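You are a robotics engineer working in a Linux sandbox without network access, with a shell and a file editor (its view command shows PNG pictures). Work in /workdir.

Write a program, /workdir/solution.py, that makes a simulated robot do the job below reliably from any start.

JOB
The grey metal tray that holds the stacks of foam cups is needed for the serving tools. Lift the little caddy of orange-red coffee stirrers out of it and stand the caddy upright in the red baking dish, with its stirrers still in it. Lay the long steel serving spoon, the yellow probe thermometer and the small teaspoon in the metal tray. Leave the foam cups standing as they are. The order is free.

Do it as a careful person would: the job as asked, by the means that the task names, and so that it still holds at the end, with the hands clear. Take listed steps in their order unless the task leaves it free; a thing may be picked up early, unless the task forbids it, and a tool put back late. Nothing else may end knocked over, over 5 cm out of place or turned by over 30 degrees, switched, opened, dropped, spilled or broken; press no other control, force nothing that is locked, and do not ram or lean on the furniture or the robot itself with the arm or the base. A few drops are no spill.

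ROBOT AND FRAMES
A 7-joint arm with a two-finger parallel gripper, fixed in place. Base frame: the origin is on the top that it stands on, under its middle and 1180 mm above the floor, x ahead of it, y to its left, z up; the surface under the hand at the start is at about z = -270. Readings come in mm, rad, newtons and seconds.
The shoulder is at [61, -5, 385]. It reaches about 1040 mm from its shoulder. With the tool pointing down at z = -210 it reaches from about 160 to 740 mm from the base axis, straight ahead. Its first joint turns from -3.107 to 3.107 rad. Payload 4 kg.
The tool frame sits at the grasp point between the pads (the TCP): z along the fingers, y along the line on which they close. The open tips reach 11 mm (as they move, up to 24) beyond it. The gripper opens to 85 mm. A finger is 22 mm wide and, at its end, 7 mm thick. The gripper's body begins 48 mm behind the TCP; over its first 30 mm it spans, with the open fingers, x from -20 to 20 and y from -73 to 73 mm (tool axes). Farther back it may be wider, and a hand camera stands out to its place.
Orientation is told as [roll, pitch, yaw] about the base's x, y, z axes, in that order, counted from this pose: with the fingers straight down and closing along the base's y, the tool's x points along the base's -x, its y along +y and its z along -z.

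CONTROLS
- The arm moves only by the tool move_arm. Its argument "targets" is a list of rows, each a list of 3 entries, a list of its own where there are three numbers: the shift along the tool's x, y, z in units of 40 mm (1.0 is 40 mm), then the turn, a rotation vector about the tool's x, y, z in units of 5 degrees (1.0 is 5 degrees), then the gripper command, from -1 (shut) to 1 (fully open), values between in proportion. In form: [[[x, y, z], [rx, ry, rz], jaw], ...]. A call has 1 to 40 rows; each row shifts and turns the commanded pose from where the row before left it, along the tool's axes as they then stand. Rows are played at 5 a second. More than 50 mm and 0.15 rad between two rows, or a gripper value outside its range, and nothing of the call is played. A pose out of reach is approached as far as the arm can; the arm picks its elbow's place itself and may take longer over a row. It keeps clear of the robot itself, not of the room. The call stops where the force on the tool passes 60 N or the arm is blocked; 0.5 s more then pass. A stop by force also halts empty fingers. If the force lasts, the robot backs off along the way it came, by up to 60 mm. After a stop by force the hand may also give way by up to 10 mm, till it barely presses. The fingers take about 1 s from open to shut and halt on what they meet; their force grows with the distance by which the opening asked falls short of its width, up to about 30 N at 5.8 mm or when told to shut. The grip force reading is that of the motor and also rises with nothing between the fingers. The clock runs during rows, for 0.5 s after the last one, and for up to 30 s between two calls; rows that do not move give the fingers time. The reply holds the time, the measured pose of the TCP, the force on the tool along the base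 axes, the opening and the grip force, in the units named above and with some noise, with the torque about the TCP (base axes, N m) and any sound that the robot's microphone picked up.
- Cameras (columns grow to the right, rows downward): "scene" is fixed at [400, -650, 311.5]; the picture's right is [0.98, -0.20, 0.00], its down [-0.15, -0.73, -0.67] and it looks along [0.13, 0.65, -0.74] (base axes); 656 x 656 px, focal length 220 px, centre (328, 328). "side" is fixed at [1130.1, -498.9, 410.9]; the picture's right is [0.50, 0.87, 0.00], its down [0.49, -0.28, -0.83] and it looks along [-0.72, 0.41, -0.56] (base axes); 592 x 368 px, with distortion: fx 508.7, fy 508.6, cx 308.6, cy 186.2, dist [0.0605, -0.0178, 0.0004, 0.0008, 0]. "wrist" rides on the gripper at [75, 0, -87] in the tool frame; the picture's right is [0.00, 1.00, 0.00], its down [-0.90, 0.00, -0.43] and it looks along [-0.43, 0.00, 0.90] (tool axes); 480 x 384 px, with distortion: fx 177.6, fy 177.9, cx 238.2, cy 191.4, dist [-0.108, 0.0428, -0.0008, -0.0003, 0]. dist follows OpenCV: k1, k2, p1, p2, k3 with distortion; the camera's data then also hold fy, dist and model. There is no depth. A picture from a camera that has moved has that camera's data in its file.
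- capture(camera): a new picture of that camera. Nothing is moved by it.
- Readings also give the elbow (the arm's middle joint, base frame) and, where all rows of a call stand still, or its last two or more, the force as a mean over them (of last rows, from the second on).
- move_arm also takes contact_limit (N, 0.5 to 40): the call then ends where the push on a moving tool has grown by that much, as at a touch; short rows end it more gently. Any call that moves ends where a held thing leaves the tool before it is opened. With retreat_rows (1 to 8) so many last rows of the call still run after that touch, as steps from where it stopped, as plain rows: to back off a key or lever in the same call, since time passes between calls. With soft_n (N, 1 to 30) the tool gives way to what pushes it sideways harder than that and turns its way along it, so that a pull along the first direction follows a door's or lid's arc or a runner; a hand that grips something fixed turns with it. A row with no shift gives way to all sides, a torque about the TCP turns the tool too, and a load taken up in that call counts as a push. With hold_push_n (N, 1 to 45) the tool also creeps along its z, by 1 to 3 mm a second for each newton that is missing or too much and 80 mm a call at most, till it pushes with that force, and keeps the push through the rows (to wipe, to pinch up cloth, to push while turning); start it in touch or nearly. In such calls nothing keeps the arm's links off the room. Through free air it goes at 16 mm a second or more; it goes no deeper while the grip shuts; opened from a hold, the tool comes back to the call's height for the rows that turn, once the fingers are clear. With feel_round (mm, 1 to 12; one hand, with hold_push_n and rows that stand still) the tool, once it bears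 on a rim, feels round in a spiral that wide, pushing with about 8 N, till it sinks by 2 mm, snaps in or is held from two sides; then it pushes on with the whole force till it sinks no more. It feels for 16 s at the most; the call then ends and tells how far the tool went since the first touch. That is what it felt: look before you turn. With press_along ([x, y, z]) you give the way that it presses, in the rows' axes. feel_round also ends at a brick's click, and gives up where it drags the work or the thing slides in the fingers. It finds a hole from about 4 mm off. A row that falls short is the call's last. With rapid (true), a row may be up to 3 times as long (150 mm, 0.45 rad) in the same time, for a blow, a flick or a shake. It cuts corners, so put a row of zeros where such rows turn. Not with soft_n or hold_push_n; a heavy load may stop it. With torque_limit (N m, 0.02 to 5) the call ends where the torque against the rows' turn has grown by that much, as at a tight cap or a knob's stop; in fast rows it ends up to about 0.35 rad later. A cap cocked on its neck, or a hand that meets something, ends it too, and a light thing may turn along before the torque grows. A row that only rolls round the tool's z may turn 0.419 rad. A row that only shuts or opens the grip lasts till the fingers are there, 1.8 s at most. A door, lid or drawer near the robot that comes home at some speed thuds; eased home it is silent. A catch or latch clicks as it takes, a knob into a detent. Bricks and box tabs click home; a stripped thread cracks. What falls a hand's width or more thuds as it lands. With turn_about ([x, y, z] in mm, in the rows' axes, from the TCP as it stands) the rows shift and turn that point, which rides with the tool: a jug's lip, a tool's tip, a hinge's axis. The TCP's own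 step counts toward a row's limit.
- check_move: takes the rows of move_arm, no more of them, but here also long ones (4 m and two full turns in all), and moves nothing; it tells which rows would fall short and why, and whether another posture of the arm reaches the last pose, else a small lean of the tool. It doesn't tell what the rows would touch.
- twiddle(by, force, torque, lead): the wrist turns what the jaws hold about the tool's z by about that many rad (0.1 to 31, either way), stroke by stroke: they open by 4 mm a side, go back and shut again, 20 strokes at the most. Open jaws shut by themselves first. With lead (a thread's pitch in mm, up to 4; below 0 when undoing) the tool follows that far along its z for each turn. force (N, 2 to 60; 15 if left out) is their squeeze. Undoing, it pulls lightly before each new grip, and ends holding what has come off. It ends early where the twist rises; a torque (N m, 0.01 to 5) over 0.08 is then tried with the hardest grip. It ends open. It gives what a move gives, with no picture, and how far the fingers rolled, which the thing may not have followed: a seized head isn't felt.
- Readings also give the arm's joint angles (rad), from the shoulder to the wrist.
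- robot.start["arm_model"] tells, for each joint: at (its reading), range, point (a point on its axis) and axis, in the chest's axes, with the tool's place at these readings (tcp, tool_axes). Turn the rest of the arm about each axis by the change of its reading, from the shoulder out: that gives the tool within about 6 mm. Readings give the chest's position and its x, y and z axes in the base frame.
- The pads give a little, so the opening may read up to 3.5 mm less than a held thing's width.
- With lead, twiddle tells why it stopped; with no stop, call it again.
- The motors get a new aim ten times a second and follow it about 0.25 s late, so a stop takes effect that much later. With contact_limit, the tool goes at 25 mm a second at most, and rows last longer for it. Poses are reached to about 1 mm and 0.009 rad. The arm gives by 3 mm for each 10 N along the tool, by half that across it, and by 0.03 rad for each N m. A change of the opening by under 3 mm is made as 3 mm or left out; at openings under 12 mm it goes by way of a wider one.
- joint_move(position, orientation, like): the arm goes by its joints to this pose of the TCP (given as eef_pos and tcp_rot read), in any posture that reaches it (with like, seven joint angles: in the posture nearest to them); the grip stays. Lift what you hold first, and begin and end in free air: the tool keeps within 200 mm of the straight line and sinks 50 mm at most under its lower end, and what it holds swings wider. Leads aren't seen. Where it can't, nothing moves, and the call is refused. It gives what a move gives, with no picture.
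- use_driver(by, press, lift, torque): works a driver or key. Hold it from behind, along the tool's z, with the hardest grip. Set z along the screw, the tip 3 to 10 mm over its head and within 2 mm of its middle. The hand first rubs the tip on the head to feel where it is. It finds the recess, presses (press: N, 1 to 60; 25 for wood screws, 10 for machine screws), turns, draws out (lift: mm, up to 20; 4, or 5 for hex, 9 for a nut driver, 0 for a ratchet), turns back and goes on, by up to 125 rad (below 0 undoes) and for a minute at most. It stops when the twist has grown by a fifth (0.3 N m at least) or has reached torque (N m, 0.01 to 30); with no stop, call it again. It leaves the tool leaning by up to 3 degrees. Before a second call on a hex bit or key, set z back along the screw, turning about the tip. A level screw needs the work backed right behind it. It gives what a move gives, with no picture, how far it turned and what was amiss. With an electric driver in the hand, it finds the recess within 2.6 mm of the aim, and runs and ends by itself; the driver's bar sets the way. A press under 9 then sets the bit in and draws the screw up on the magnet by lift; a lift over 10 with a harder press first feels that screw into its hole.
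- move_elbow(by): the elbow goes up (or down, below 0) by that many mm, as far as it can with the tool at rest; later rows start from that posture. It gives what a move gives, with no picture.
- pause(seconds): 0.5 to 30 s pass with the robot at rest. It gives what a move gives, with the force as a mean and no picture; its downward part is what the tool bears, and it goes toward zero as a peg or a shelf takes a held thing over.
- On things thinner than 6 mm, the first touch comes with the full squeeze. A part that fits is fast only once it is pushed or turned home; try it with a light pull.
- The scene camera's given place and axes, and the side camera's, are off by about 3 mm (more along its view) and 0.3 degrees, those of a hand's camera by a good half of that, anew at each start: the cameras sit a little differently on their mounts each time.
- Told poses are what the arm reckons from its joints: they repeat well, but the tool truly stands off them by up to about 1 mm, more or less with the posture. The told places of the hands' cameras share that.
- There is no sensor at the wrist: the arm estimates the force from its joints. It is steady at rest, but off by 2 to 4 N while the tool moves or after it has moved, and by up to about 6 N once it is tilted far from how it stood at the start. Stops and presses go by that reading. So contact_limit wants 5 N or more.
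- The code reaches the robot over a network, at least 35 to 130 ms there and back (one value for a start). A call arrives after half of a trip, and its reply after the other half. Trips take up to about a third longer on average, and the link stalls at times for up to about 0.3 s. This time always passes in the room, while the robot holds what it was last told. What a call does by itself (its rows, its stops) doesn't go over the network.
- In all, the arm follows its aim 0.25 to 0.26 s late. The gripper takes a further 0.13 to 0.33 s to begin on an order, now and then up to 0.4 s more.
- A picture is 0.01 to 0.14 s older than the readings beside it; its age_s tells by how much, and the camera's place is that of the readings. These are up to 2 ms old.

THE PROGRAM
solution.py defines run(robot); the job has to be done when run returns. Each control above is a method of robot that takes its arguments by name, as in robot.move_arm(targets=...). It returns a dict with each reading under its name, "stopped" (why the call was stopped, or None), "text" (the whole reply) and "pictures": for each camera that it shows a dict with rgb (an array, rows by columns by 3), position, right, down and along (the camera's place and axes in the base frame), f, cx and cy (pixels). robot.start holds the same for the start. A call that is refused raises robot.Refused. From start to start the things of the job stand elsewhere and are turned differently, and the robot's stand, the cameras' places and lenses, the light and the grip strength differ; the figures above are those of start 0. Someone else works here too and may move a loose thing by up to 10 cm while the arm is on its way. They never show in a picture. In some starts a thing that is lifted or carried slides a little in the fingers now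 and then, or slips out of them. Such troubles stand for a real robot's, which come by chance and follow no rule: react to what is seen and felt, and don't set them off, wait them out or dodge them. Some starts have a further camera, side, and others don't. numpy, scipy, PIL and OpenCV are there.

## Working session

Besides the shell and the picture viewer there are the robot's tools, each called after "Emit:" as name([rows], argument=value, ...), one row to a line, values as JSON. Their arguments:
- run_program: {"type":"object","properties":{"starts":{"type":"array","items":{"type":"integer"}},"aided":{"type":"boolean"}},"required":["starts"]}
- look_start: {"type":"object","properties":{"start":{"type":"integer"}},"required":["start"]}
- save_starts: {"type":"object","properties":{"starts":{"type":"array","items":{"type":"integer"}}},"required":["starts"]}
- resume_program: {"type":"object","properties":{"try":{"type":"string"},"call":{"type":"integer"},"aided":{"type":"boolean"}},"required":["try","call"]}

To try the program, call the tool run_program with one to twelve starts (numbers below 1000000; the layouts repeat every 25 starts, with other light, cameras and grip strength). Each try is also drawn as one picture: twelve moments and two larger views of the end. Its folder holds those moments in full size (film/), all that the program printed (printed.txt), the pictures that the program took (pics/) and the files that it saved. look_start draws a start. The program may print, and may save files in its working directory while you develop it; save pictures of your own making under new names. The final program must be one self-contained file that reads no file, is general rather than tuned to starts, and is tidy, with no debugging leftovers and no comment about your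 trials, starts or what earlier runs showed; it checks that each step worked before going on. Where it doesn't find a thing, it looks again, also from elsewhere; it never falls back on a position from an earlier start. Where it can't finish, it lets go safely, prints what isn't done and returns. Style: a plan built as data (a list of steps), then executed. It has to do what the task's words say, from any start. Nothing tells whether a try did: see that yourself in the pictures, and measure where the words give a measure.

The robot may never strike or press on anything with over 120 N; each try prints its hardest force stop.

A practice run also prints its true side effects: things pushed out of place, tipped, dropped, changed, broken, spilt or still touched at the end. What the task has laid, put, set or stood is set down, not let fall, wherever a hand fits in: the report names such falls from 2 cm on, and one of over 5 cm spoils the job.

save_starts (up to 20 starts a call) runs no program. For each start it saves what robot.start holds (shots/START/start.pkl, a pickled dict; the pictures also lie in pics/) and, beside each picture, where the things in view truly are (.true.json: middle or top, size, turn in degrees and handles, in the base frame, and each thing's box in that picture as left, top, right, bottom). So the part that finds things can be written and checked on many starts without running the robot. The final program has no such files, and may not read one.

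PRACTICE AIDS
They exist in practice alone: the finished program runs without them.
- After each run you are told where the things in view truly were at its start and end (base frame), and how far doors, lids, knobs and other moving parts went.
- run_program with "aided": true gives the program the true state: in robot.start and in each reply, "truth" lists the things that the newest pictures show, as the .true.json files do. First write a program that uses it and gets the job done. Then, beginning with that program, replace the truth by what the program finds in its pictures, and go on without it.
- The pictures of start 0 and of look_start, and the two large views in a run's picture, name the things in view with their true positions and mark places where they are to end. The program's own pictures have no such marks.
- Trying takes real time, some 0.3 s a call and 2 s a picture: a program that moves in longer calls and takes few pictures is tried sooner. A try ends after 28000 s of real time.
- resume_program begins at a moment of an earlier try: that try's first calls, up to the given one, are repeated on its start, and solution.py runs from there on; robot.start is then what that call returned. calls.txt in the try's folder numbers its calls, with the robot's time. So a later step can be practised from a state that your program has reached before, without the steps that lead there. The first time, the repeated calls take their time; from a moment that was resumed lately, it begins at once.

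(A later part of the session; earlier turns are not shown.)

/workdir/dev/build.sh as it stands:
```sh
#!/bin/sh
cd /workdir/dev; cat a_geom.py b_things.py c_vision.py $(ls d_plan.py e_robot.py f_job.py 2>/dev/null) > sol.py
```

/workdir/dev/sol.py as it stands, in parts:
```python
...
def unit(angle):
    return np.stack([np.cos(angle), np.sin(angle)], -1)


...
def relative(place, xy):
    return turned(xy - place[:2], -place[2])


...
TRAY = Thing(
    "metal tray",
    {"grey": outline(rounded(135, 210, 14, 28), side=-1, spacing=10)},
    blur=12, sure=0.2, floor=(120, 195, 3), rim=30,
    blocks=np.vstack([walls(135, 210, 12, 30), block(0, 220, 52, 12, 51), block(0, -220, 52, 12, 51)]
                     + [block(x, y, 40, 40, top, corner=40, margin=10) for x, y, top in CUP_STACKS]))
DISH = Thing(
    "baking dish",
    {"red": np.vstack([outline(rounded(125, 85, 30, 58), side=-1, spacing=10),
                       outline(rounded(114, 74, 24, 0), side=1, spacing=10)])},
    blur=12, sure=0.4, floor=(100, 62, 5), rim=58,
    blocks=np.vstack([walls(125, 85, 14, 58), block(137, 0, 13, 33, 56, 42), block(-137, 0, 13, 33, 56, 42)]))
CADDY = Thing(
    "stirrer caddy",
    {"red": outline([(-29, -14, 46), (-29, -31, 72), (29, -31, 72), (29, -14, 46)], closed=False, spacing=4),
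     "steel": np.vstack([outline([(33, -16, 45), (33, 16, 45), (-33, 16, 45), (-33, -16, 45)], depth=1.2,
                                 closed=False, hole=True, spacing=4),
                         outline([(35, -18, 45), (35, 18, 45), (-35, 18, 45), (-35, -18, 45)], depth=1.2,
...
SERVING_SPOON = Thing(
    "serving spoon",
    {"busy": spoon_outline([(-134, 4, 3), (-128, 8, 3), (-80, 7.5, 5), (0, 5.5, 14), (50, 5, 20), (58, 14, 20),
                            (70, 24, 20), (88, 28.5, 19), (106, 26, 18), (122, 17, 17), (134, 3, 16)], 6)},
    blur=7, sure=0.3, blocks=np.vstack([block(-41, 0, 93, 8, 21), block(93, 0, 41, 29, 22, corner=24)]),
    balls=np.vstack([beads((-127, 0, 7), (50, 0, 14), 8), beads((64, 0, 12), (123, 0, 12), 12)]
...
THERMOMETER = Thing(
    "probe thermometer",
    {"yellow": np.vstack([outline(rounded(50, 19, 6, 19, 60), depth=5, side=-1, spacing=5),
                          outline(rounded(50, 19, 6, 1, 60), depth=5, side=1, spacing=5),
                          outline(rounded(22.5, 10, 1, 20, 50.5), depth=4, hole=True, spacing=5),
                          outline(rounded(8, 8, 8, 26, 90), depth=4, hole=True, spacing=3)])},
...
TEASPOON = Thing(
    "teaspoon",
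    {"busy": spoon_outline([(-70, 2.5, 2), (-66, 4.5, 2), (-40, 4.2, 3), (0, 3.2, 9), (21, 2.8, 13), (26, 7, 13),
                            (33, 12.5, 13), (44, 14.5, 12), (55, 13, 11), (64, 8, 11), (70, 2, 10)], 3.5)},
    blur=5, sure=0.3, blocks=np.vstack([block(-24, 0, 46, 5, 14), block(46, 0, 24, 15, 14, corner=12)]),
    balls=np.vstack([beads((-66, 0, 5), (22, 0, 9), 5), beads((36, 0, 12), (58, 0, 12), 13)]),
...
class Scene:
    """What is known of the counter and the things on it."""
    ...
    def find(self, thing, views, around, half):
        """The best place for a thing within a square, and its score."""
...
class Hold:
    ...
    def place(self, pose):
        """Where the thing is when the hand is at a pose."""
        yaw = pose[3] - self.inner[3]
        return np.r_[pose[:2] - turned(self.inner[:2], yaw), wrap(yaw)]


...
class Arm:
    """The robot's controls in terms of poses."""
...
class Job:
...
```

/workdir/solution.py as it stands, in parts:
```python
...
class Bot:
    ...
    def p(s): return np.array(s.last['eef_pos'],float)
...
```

```bash
cd /workdir/dev; cat > harness.py <<'E'


# ======================= DEV HARNESS =======================
import pickle, time, traceback
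CRUTCH = __CRUTCH__
_N = {'stirrer caddy': CADDY, 'galvanised cup tray': TRAY, 'dish': DISH, 'serving spoon': SERVING_SPOON,
      'probe thermometer': THERMOMETER, 'teaspoon': TEASPOON}
_T, _TZ, _REC, _EV, _ST = {}, {}, [], [], {'n': 0, 't': 0}
def _truth(r):
    t = r.get('truth')
    if isinstance(t, dict): t = t.get('things', [])
    for x in t or []:
        if x['name'] in _N:
            c = x.get('centre', x.get('top'))
            _T[_N[x['name']]] = np.array([c[0], c[1], np.radians(x['yaw'])]); _TZ[_N[x['name']]] = (c[2], x.get('tilt', 0))
def _err(th, p):
    if th not in _T: return None
    t = _T[th]; m = np.pi if th is DISH else 2 * np.pi
    return np.r_[relative(t, p[:2]), np.degrees((p[2] - t[2] + m / 2) % m - m / 2)]
def _f(v, n=0): return 'None' if v is None else '(' + ' '.join('%.*f' % (n, x) for x in v) + ')'
def _p(p): return _f(p[:3]) + _f(p[3:], 2)
def _log(*a): _LOG.append('[%d %.0fs] ' % (_ST['n'], _ST['t']) + ' '.join(map(str, a)))
_LOG = []
_print = print
def print(*a): _log('PRINT', *a); _print('[%d]' % _ST['n'], *a)
class _R:
    def __init__(s, r): s.r = r; s.start = r.start; s.Refused = r.Refused; _truth(r.start)
    def move_arm(s, **k):
        o = s.r.move_arm(**k); _ST['n'] += 1; _ST['t'] = o['t']; _truth(o)
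        a = _J[0].arm; old = a.reading; a.reading = o
        _log('move', len(k['targets']), k.get('contact_limit', ''), _p(a.pose), 'w', o['opening'], 'F', _f(o['contact_force']), 'q', _f(o['joint angles'], 1), o['stopped'] or '', '|' + o['text'][o['text'].find('sound'):][:80] if 'sound' in o['text'] else '')
        a.reading = old
        return o
    def capture(s, **k):
        o = s.r.capture(**k); _ST['n'] += 1; _truth(o); return o
_J = []
_look = Arm.look
def look(self, camera='wrist'):
    v = _look(self, camera); v.n = _ST['n']; h = _J[0].hold
    _REC.append(dict(n=v.n, cam=camera, pose=self.pose, opening=self.opening, truth={t.name: p for t, p in _T.items()}, tz={t.name: p for t, p in _TZ.items()},
                     hold=h and (h.thing.name, h.inner)))
    return v
Arm.look = look
def _snap(sc): return dict(level=sc.level, counter=sc.counter, places={t.name: p for t, p in sc.places.items()})
_find, _fit = Scene.find, Scene.fit
def _wrap(name):
    f = getattr(Scene, name)
    def g(self, thing, views, *a, **k):
        _EV.append(dict(op=name, thing=thing.name, views=[v.n for v in views], args=a, kw=k, **_snap(self)))
        before = self.places.get(thing); t0 = time.process_time(); _ST['best'] = None
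        ok = f(self, thing, views, *a, **k)
        best = _ST['best']; e = None if best is None else _err(thing, best[0])
        bad = ''
        if thing in _T:
            if name == 'confirm':
                d = _err(thing, before); really = np.hypot(*d[:2]) + abs(np.radians(d[2])) * thing.radius / 2
                if (not ok and really < 6) or (ok and really > 16): bad = 'BAD'
            elif not ok or np.hypot(*e[:2]) > (25 if name == 'search' else 8) or abs(e[2]) > 10: bad = 'BAD'
        _log(name, thing.name, len(views), 'ok', ok, 'score %.2f' % (best[1] if best else -1), 'err', _f(e, 1), 'tz', _TZ.get(thing), '%.1fs' % (time.process_time() - t0), bad)
        if bad:
            _print('[%d] BAD' % _ST['n'], name, thing.name, ok, '%.2f' % (best[1] if best else -1), _f(e))
            if CRUTCH:
                if name == 'confirm':
                    ok = really < 12
                    if ok and not k.get('keep'): self.places[thing] = _T[thing].copy()
                else: self.places[thing] = _T[thing].copy(); ok = True
        return ok
    setattr(Scene, name, g)
for _n in ('search', 'update', 'confirm'): _wrap(_n)
def fit(self, *a, **k):
    r = _fit(self, *a, **k)
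    if _ST.get('best') is None or r[1] > _ST['best'][1]: _ST['best'] = r
    return r
Scene.fit = fit
def _trace(cls, name, info):
    f = getattr(cls, name)
    def g(self, *a, **k):
        _ST['best'] = None
        r = f(self, *a, **k); _log(name, info(self, r, *a)); return r
    setattr(cls, name, g)
_trace(Scene, 'settle_level', lambda s, r, v: '%s level %.1f score %.2f err %s' % (r, s.level, _ST['best'][1], _f(_err(DISH, s.places[DISH]), 1)))
_trace(Scene, 'find_counter', lambda s, r, v: 'offset %.0f yaw %.1f' % (s.counter[:2] @ unit(s.counter[2]), np.degrees(s.counter[2])))
_trace(Scene, 'touched', lambda s, r, v: '%.1f level %.1f' % (r, s.level))
_trace(Job, 'pick_up', lambda s, r, h: '%s %s' % (h.thing.name, _p(h.inner)))
_trace(Job, 'check_hold', lambda s, r, v: '%s score %.2f fit err %s belief err %s tz %s' % (r, _ST['best'][1], _f(_err(s.hold.thing, _ST['best'][0]), 1), _f(_err(s.hold.thing, s.hold.place(s.arm.pose)), 1), _TZ.get(s.hold.thing)))
_init = Job.__init__
def init(self, robot): _J[:] = [self]; _init(self, robot)
Job.__init__ = init
_run = run
def run(robot):
    t0 = time.process_time()
    try: _run(_R(robot))
    except Exception: _print(traceback.format_exc()[-900:])
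    _print('calls', _ST['n'], 'sim %.0f' % _ST['t'], 'cpu %.0f' % (time.process_time() - t0))
    open('log.txt', 'w').write('\n'.join(_LOG) + '\n'); pickle.dump((_REC, _EV), open('rec.pkl', 'wb'))
E
cat > mk.sh <<'E'
#!/bin/sh
# mk.sh True|False : solution.py = program + dev harness (crutch on/off)
cd /workdir/dev; sh build.sh; (cat sol.py; sed "s/__CRUTCH__/$1/" harness.py) > ../solution.py; python3 -c "import ast;ast.parse(open('../solution.py').read())"
E
sh mk.sh True
```

```text
(no output)
```

Emit:
run_program(starts=[0], aided=true)

```text
start 0: the program ran to its end; ended at 202 s after 103 calls; force stops 0; side effects: none; picture: runs/007_start0/film.png
truly, at the start (base frame, mm): stirrer caddy middle [390.0, -281.0, -243.0], turned 0.0 degrees; dish top [479.0, 154.0, -265.0], turned -141.0 degrees; serving spoon middle [413.0, 428.0, -259.0], turned -4.0 degrees; galvanised cup tray top [322.0, -320.0, -267.0], turned 0.0 degrees; probe thermometer middle [658.0, -164.0, -260.0], turned 81.0 degrees; teaspoon middle [494.0, -154.0, -263.0], turned -87.0 degrees; probe thermometer on button middle [673.0, -75.0, -242.0], slid to -0.0 (shut 0.0, open 4.0); coffee stirrer middle [414.0, -290.0, -228.0], turned 0.0 degrees; coffee stirrer middle [402.0, -290.0, -228.0], turned 0.0 degrees; coffee stirrer middle [390.0, -290.0, -228.0], turned 0.0 degrees; coffee stirrer middle [378.0, -290.0, -228.0], turned 0.0 degrees; baking dish middle [479.0, 154.0, -241.0], turned -141.0 degrees; coffee stirrer middle [366.0, -290.0, -228.0], turned 0.0 degrees; foam cup middle [323.0, -455.0, -24.0], turned 0.0 degrees
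truly, at the end (base frame, mm): stirrer caddy middle [479.0, 155.0, -242.0], turned 38.0 degrees; dish top [479.0, 154.0, -265.0], turned -141.0 degrees; serving spoon middle [256.0, -266.0, -255.0], turned -78.0 degrees; galvanised cup tray top [322.0, -320.0, -267.0], turned 0.0 degrees; probe thermometer middle [383.0, -272.0, -256.0], turned 90.0 degrees; teaspoon middle [303.0, -214.0, -259.0], turned -90.0 degrees; coffee stirrer middle [475.0, 141.0, -227.0], turned 38.0 degrees; coffee stirrer middle [485.0, 149.0, -227.0], turned 38.0 degrees; coffee stirrer middle [466.0, 134.0, -227.0], turned 38.0 degrees; coffee stirrer middle [494.0, 156.0, -227.0], turned 38.0 degrees; coffee stirrer middle [504.0, 164.0, -227.0], turned 38.0 degrees; baking dish middle [479.0, 154.0, -241.0], turned -141.0 degrees
truly, parts that move: probe thermometer on button slides from 0 (shut) to 4 (open) mm: -0 at the start, -0 to -0 on the way, -0 at the end; tea towel drawer slides from 0 (shut) to 400 (open) mm: 0 at the start, 0 to 0 on the way, 0 at the end; serving spoon drawer slides from 0 (shut) to 400 (open) mm: 0 at the start, 0 to 0 on the way, 0 at the end
[21] BAD search stirrer caddy False 0.23 (0 1 0)
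[21] BAD search serving spoon False 0.27 (-187 -696 -86)
[21] BAD search teaspoon True 0.40 (465 215 174)
[32] BAD confirm baking dish False 0.35 (-3 -0 -1)
[38] BAD update stirrer caddy False 0.22 (3 -22 179)
[43] serving spoon: the serving spoon is no longer where it was
[47] BAD update serving spoon True 0.54 (-12 2 -2)
[58] BAD confirm metal tray False 0.04 (-12 20 -7)
[64] BAD update serving spoon True 0.33 (-1 -9 1)
[76] BAD confirm metal tray False 0.18 (3 6 -0)
[84] BAD update teaspoon True 0.70 (72 183 -8)
[87] BAD confirm teaspoon False 0.27 (1 3 1)
[94] BAD confirm metal tray False 0.13 (4 5 -1)
[100] BAD update teaspoon True 0.37 (-26 57 -178)
[103] The job is done.
calls 103 sim 201 cpu 43
```

View /workdir/runs/007_start0/film.png

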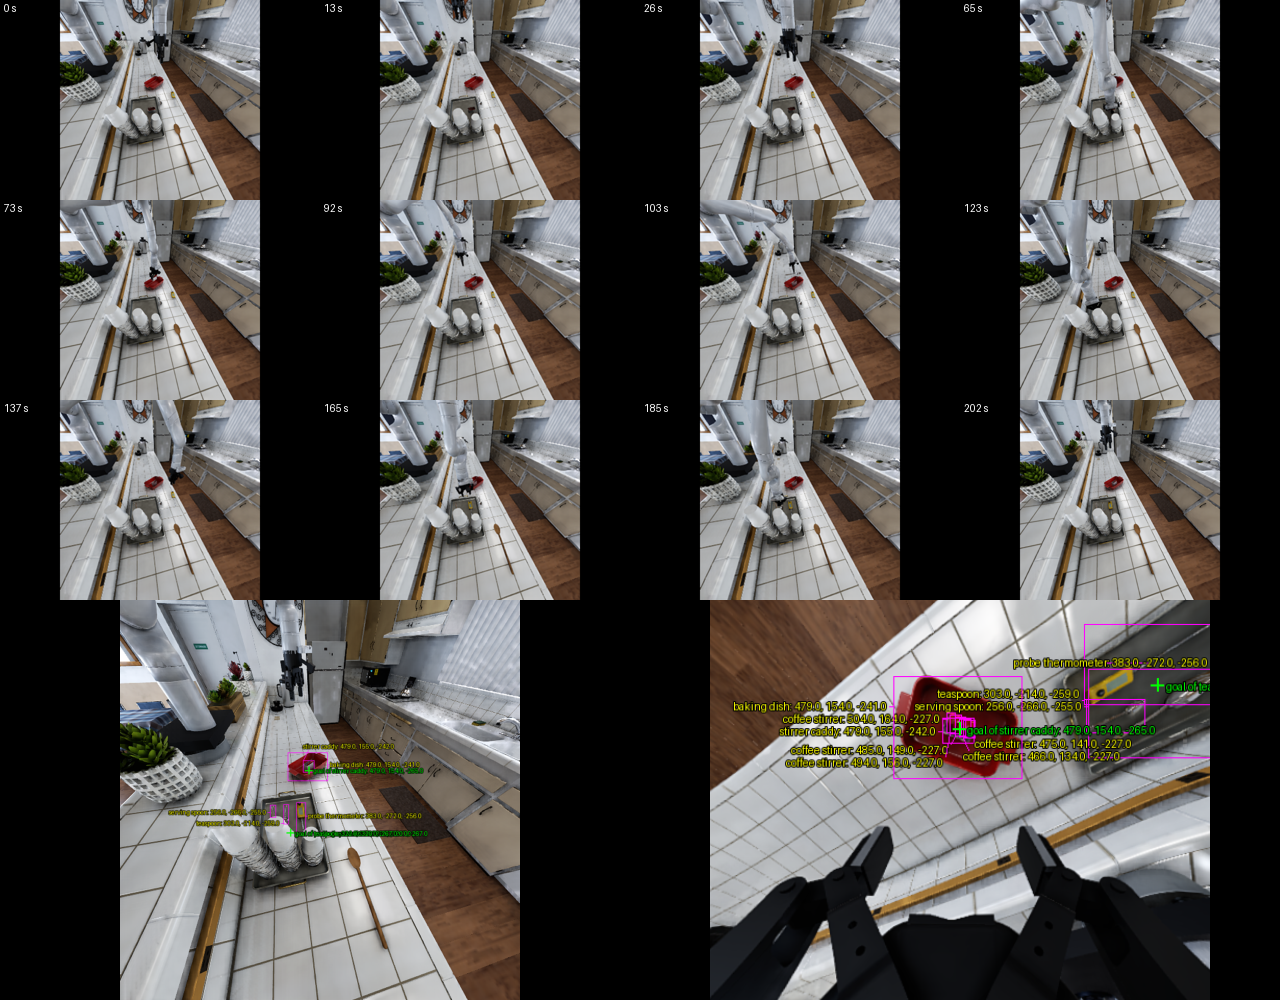

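```bash
cd /workdir; cut -c1-190 runs/007_start0/log.txt | sed 's/ F ([^)]*) q ([^)]*)//'
```

```text
[2 2s] move 8  (516 -74 340)(-3.14 -0.00 0.00) w 85.3  
[4 6s] move 13  (516 -72 340)(-1.65 -0.00 0.00) w 85.3  
[6 9s] move 13  (517 -74 340)(-0.16 -0.00 0.00) w 85.3  
[7 9s] settle_level True level -280.8 score 0.62 err (1.2 -3.3 -0.4)
[8 13s] move 8  (404 130 340)(0.36 0.00 -0.01) w 85.3  
[9 13s] settle_level True level -282.0 score 0.66 err (-0.9 -3.9 -0.3)
[9 13s] find_counter offset 160 yaw 0.0
[10 19s] move 15  (385 580 171)(0.37 0.15 0.00) w 85.3  
[12 22s] move 8  (447 373 142)(0.45 0.00 0.00) w 85.3  
[14 24s] move 8  (444 146 142)(0.36 -0.00 0.00) w 85.3  
[16 26s] move 8  (444 -87 142)(0.42 -0.00 -0.00) w 85.3  
[18 29s] move 8  (444 -310 141)(0.27 0.00 0.00) w 85.3  
[20 31s] move 8  (442 -533 141)(-0.01 -0.00 0.00) w 85.3  
[21 31s] settle_level True level -273.0 score 0.68 err (-1.8 -3.2 -0.3)
[21 31s] find_counter offset 153 yaw 0.0
[21 31s] search metal tray 11 ok True score 0.33 err (1.0 2.4 0.0) tz (-267.0, 0) 2.1s 
[21 31s] search stirrer caddy 11 ok False score 0.23 err (0.4 1.4 0.0) tz (-243.0, 0) 3.8s BAD
[21 31s] search wooden spoon 11 ok True score 0.75 err None tz None 2.5s 
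[21 31s] search probe thermometer 11 ok True score 0.32 err (1.4 1.0 -1.6) tz (-260.0, 0) 3.5s 
[21 31s] search serving spoon 11 ok False score 0.27 err (-186.6 -696.0 -86.0) tz (-259.0, 0) 3.6s BAD
[21 31s] search teaspoon 11 ok True score 0.40 err (464.6 215.4 174.3) tz (-263.0, 0) 3.5s BAD
[22 54s] move 14  (339 -276 -81)(-0.10 0.00 -0.00) w 85.3  
[23 54s] update stirrer caddy 1 ok True score 0.57 err (0.2 2.8 -1.0) tz (-243.0, 0) 0.4s 
[24 56s] move 3  (339 -276 -80)(-0.10 0.00 -0.00) w 85.3  
[25 60s] move 13  (390 -280 -161)(-1.59 -0.10 0.00) w 85.3  
[26 60s] confirm stirrer caddy 1 ok True score 0.44 err (3.2 2.2 -0.3) tz (-243.0, 0) 0.0s 
[27 61s] move 2  (394 -279 -161)(-1.57 -0.10 0.00) w 85.3  
[28 65s] move 19 6 (394 -279 -231)(-1.57 -0.10 0.00) w 85.3  
[29 67s] move 3  (393 -279 -231)(-1.57 -0.10 0.00) w 69.9  
[29 67s] pick_up stirrer caddy (-0 -1 39)(4.71 -0.10 0.00)
[30 73s] move 26  (481 157 -155)(-0.90 -0.10 -0.00) w 69.9  
[31 73s] check_hold False score 0.18 fit err (-10.7 -5.9 3.0) belief err (0.0 3.8 0.5) tz (-168.0, 0)
[32 73s] confirm baking dish 2 ok False score 0.35 err (-3.4 -0.4 -0.8) tz (-265.0, 0) 0.0s BAD
[33 78s] move 24 6 (479 156 -230)(-0.90 -0.10 -0.00) w 69.9 stopped in row 21: the force on the tool changed by as much as was asked; the comman
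[34 80s] move 3  (478 156 -230)(-0.90 -0.10 -0.01) w 84.1  
[35 81s] move 4  (479 156 -217)(-0.90 -0.10 -0.01) w 84.1  
[36 83s] move 6  (478 157 -153)(-0.90 -0.10 -0.01) w 84.1  
[37 85s] move 4  (433 183 -80)(-0.54 0.00 -0.00) w 84.1  
[38 85s] update stirrer caddy 1 ok False score 0.22 err (3.3 -21.8 179.4) tz (-242.0, 0) 0.4s BAD
[39 88s] move 9  (360 429 -79)(-0.02 -0.00 -0.00) w 84.1  
[40 88s] update serving spoon 1 ok True score 0.50 err (1.9 2.9 0.3) tz (-259.0, 0) 0.7s 
[41 92s] move 3  (360 429 -79)(-0.02 -0.00 0.00) w 38.0  
[42 94s] move 6  (431 430 -208)(-0.06 0.00 0.01) w 38.0  
[43 94s] confirm serving spoon 1 ok False score 0.25 err (-73.3 -6.7 1.4) tz (-259.0, 16) 0.0s 
[43 94s] PRINT serving spoon: the serving spoon is no longer where it was
[44 95s] move 4  (430 431 -196)(-0.06 0.00 0.01) w 38.0  
[45 97s] move 4  (431 431 -157)(-0.06 0.00 0.01) w 38.0  
[46 98s] move 4  (362 432 -80)(-0.03 -0.00 -0.00) w 38.0  
[47 98s] update serving spoon 1 ok True score 0.54 err (-12.3 1.9 -2.1) tz (-259.0, 17) 0.7s BAD
[48 101s] move 3  (363 432 -80)(-0.03 -0.00 -0.00) w 38.0  
[49 103s] move 7  (516 450 -208)(-0.01 0.10 0.00) w 38.0  
[50 103s] confirm serving spoon 1 ok True score 0.36 err (2.5 -1.7 2.2) tz (-259.0, 17) 0.0s 
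[51 104s] move 2  (520 448 -206)(0.02 0.11 -0.00) w 38.0  
[52 107s] move 15 6 (520 446 -246)(0.03 0.10 0.00) w 38.0 stopped in row 12: the force on the tool changed by as much as was asked; the commanded
[52 107s] touched 2.7 level -270.3
[53 108s] move 2  (519 449 -243)(0.02 0.10 0.00) w 38.0  
[54 110s] move 3  (519 449 -244)(0.02 0.11 -0.00) w 9.3  
[54 110s] pick_up serving spoon (13 0 27)(0.00 0.10 0.00)
[55 120s] move 40  (274 -241 -146)(-1.28 0.10 -0.00) w 9.3  
[56 122s] move 7  (259 -281 -194)(-1.36 0.10 -0.01) w 9.3  
[57 122s] check_hold False score 0.18 fit err (2.0 0.6 2.5) belief err (2.0 0.2 0.1) tz (-209.0, 3)
[58 122s] confirm metal tray 2 ok False score 0.04 err (-12.2 20.4 -6.6) tz (-245.0, 0) 0.1s BAD
[59 126s] move 18 6 (258 -281 -240)(-1.36 0.10 0.00) w 9.3 stopped in row 14: the force on the tool changed by as much as was asked; the command
[60 128s] move 3  (259 -281 -240)(-1.36 0.10 0.00) w 24.9  
[61 129s] move 4  (258 -282 -228)(-1.36 0.10 0.00) w 24.9  
[62 131s] move 4  (258 -281 -194)(-1.36 0.10 0.00) w 24.9  
[63 133s] move 8  (285 -225 -78)(-2.14 0.00 -0.00) w 24.9  
[64 133s] update serving spoon 1 ok True score 0.33 err (-0.9 -9.4 0.9) tz (-255.0, 3) 0.7s BAD
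[65 138s] move 12  (636 -114 -75)(-1.16 0.00 0.00) w 24.9  
[66 138s] update probe thermometer 1 ok True score 0.73 err (-0.1 -3.2 -0.2) tz (-260.0, 0) 0.6s 
[67 140s] move 3  (636 -114 -75)(-1.17 -0.00 0.00) w 62.1  
[68 142s] move 6  (669 -117 -197)(-1.73 -0.00 0.00) w 62.1  
[69 142s] confirm probe thermometer 1 ok True score 0.59 err (-1.0 -3.3 -0.2) tz (-260.0, 0) 0.0s 
[70 144s] move 2  (669 -118 -195)(-1.74 -0.00 0.00) w 62.1  
[71 148s] move 18 6 (668 -118 -251)(-1.73 -0.00 -0.00) w 62.1 stopped in row 17: the force on the tool changed by as much as was asked; the comm
[71 148s] touched 0.3 level -270.0
[72 149s] move 3  (669 -118 -246)(-1.73 -0.00 -0.00) w 62.1  
[73 151s] move 3  (669 -118 -245)(-1.73 -0.00 0.00) w 38.0  
[73 151s] pick_up probe thermometer (48 0 25)(3.14 -0.00 0.00)
[74 155s] move 18  (382 -225 -192)(-1.57 0.01 -0.00) w 38.0  
[75 155s] check_hold False score 0.16 fit err (0.6 -5.1 4.4) belief err (-0.9 0.9 -0.2) tz (-207.0, 1)
[76 155s] confirm metal tray 2 ok False score 0.18 err (2.8 6.0 -0.1) tz (-245.0, 0) 0.1s BAD
[77 159s] move 18 6 (383 -224 -241)(-1.57 -0.00 -0.00) w 38.0 stopped in row 14: the force on the tool changed by as much as was asked; the c
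[78 161s] move 3  (383 -224 -241)(-1.57 -0.00 -0.00) w 51.9  
[79 162s] move 4  (384 -225 -229)(-1.57 -0.00 -0.00) w 51.9  
[80 163s] move 4  (383 -225 -184)(-1.57 -0.00 -0.00) w 51.9  
[81 166s] move 5  (368 -222 -77)(-1.30 0.00 0.00) w 51.9  
[82 166s] update probe thermometer 1 ok True score 0.72 err (-0.2 -2.6 0.6) tz (-256.0, 0) 0.7s 
[83 168s] move 6  (478 -103 -77)(-1.25 0.00 0.00) w 51.9  
[84 168s] update teaspoon 1 ok True score 0.70 err (71.7 183.2 -7.7) tz (-263.0, 0) 0.4s BAD
[85 171s] move 3  (478 -104 -77)(-1.25 0.00 0.00) w 29.9  
[86 173s] move 8  (495 -156 -212)(-1.52 -0.11 -0.08) w 29.9  
[87 173s] confirm teaspoon 1 ok False score 0.27 err (1.4 3.2 0.8) tz (-263.0, 0) 0.0s BAD
[88 174s] move 2  (495 -155 -211)(-1.52 -0.10 -0.07) w 29.9  
[89 177s] move 12 6 (496 -156 -244)(-1.52 -0.10 -0.07) w 29.9 stopped in row 11: the force on the tool changed by as much as was asked; the comm
[89 177s] touched -0.5 level -270.5
[90 178s] move 2  (494 -156 -244)(-1.53 -0.10 -0.07) w 29.9  
[91 180s] move 3  (494 -156 -244)(-1.53 -0.10 -0.08) w 6.4  
[91 180s] pick_up teaspoon (2 1 27)(0.00 -0.10 -0.07)
[92 185s] move 15  (303 -216 -190)(-1.57 -0.11 -0.00) w 6.4  
[93 185s] check_hold False score 0.20 fit err (2.6 5.5 -14.0) belief err (-0.5 -2.0 -0.7) tz (-210.0, 5)
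[94 185s] confirm metal tray 2 ok False score 0.13 err (4.0 5.4 -0.7) tz (-245.0, 0) 0.1s BAD
[95 189s] move 18 6 (303 -216 -240)(-1.57 -0.10 0.00) w 6.4 stopped in row 15: the force on the tool changed by as much as was asked; the comm
[96 190s] move 3  (303 -215 -240)(-1.57 -0.10 0.00) w 20.0  
[97 192s] move 4  (304 -216 -227)(-1.57 -0.10 0.00) w 20.0  
[98 193s] move 3  (303 -216 -201)(-1.57 -0.10 0.00) w 20.0  
[99 195s] move 5  (289 -162 -77)(-1.32 0.00 0.00) w 20.0  
[100 195s] update teaspoon 1 ok True score 0.37 err (-26.1 56.8 -178.0) tz (-259.0, 5) 0.7s BAD
[101 198s] move 3  (289 -162 -78)(-1.32 -0.00 0.00) w 85.3  
[102 201s] move 14  (449 176 152)(-0.53 -0.00 -0.00) w 85.3  
[103 201s] PRINT The job is done.
```

```bash
cd /workdir/dev; sed -i "s/^            _print('\[%d\] BAD'.*$/            _ST['bad'] = _ST.get('bad', 0) + 1/; s/_print('calls', _ST\['n'\]/_print('bad', _ST.get('bad', 0), 'calls', _ST['n']/" harness.py; sh mk.sh True
```

```text
(no output)
```

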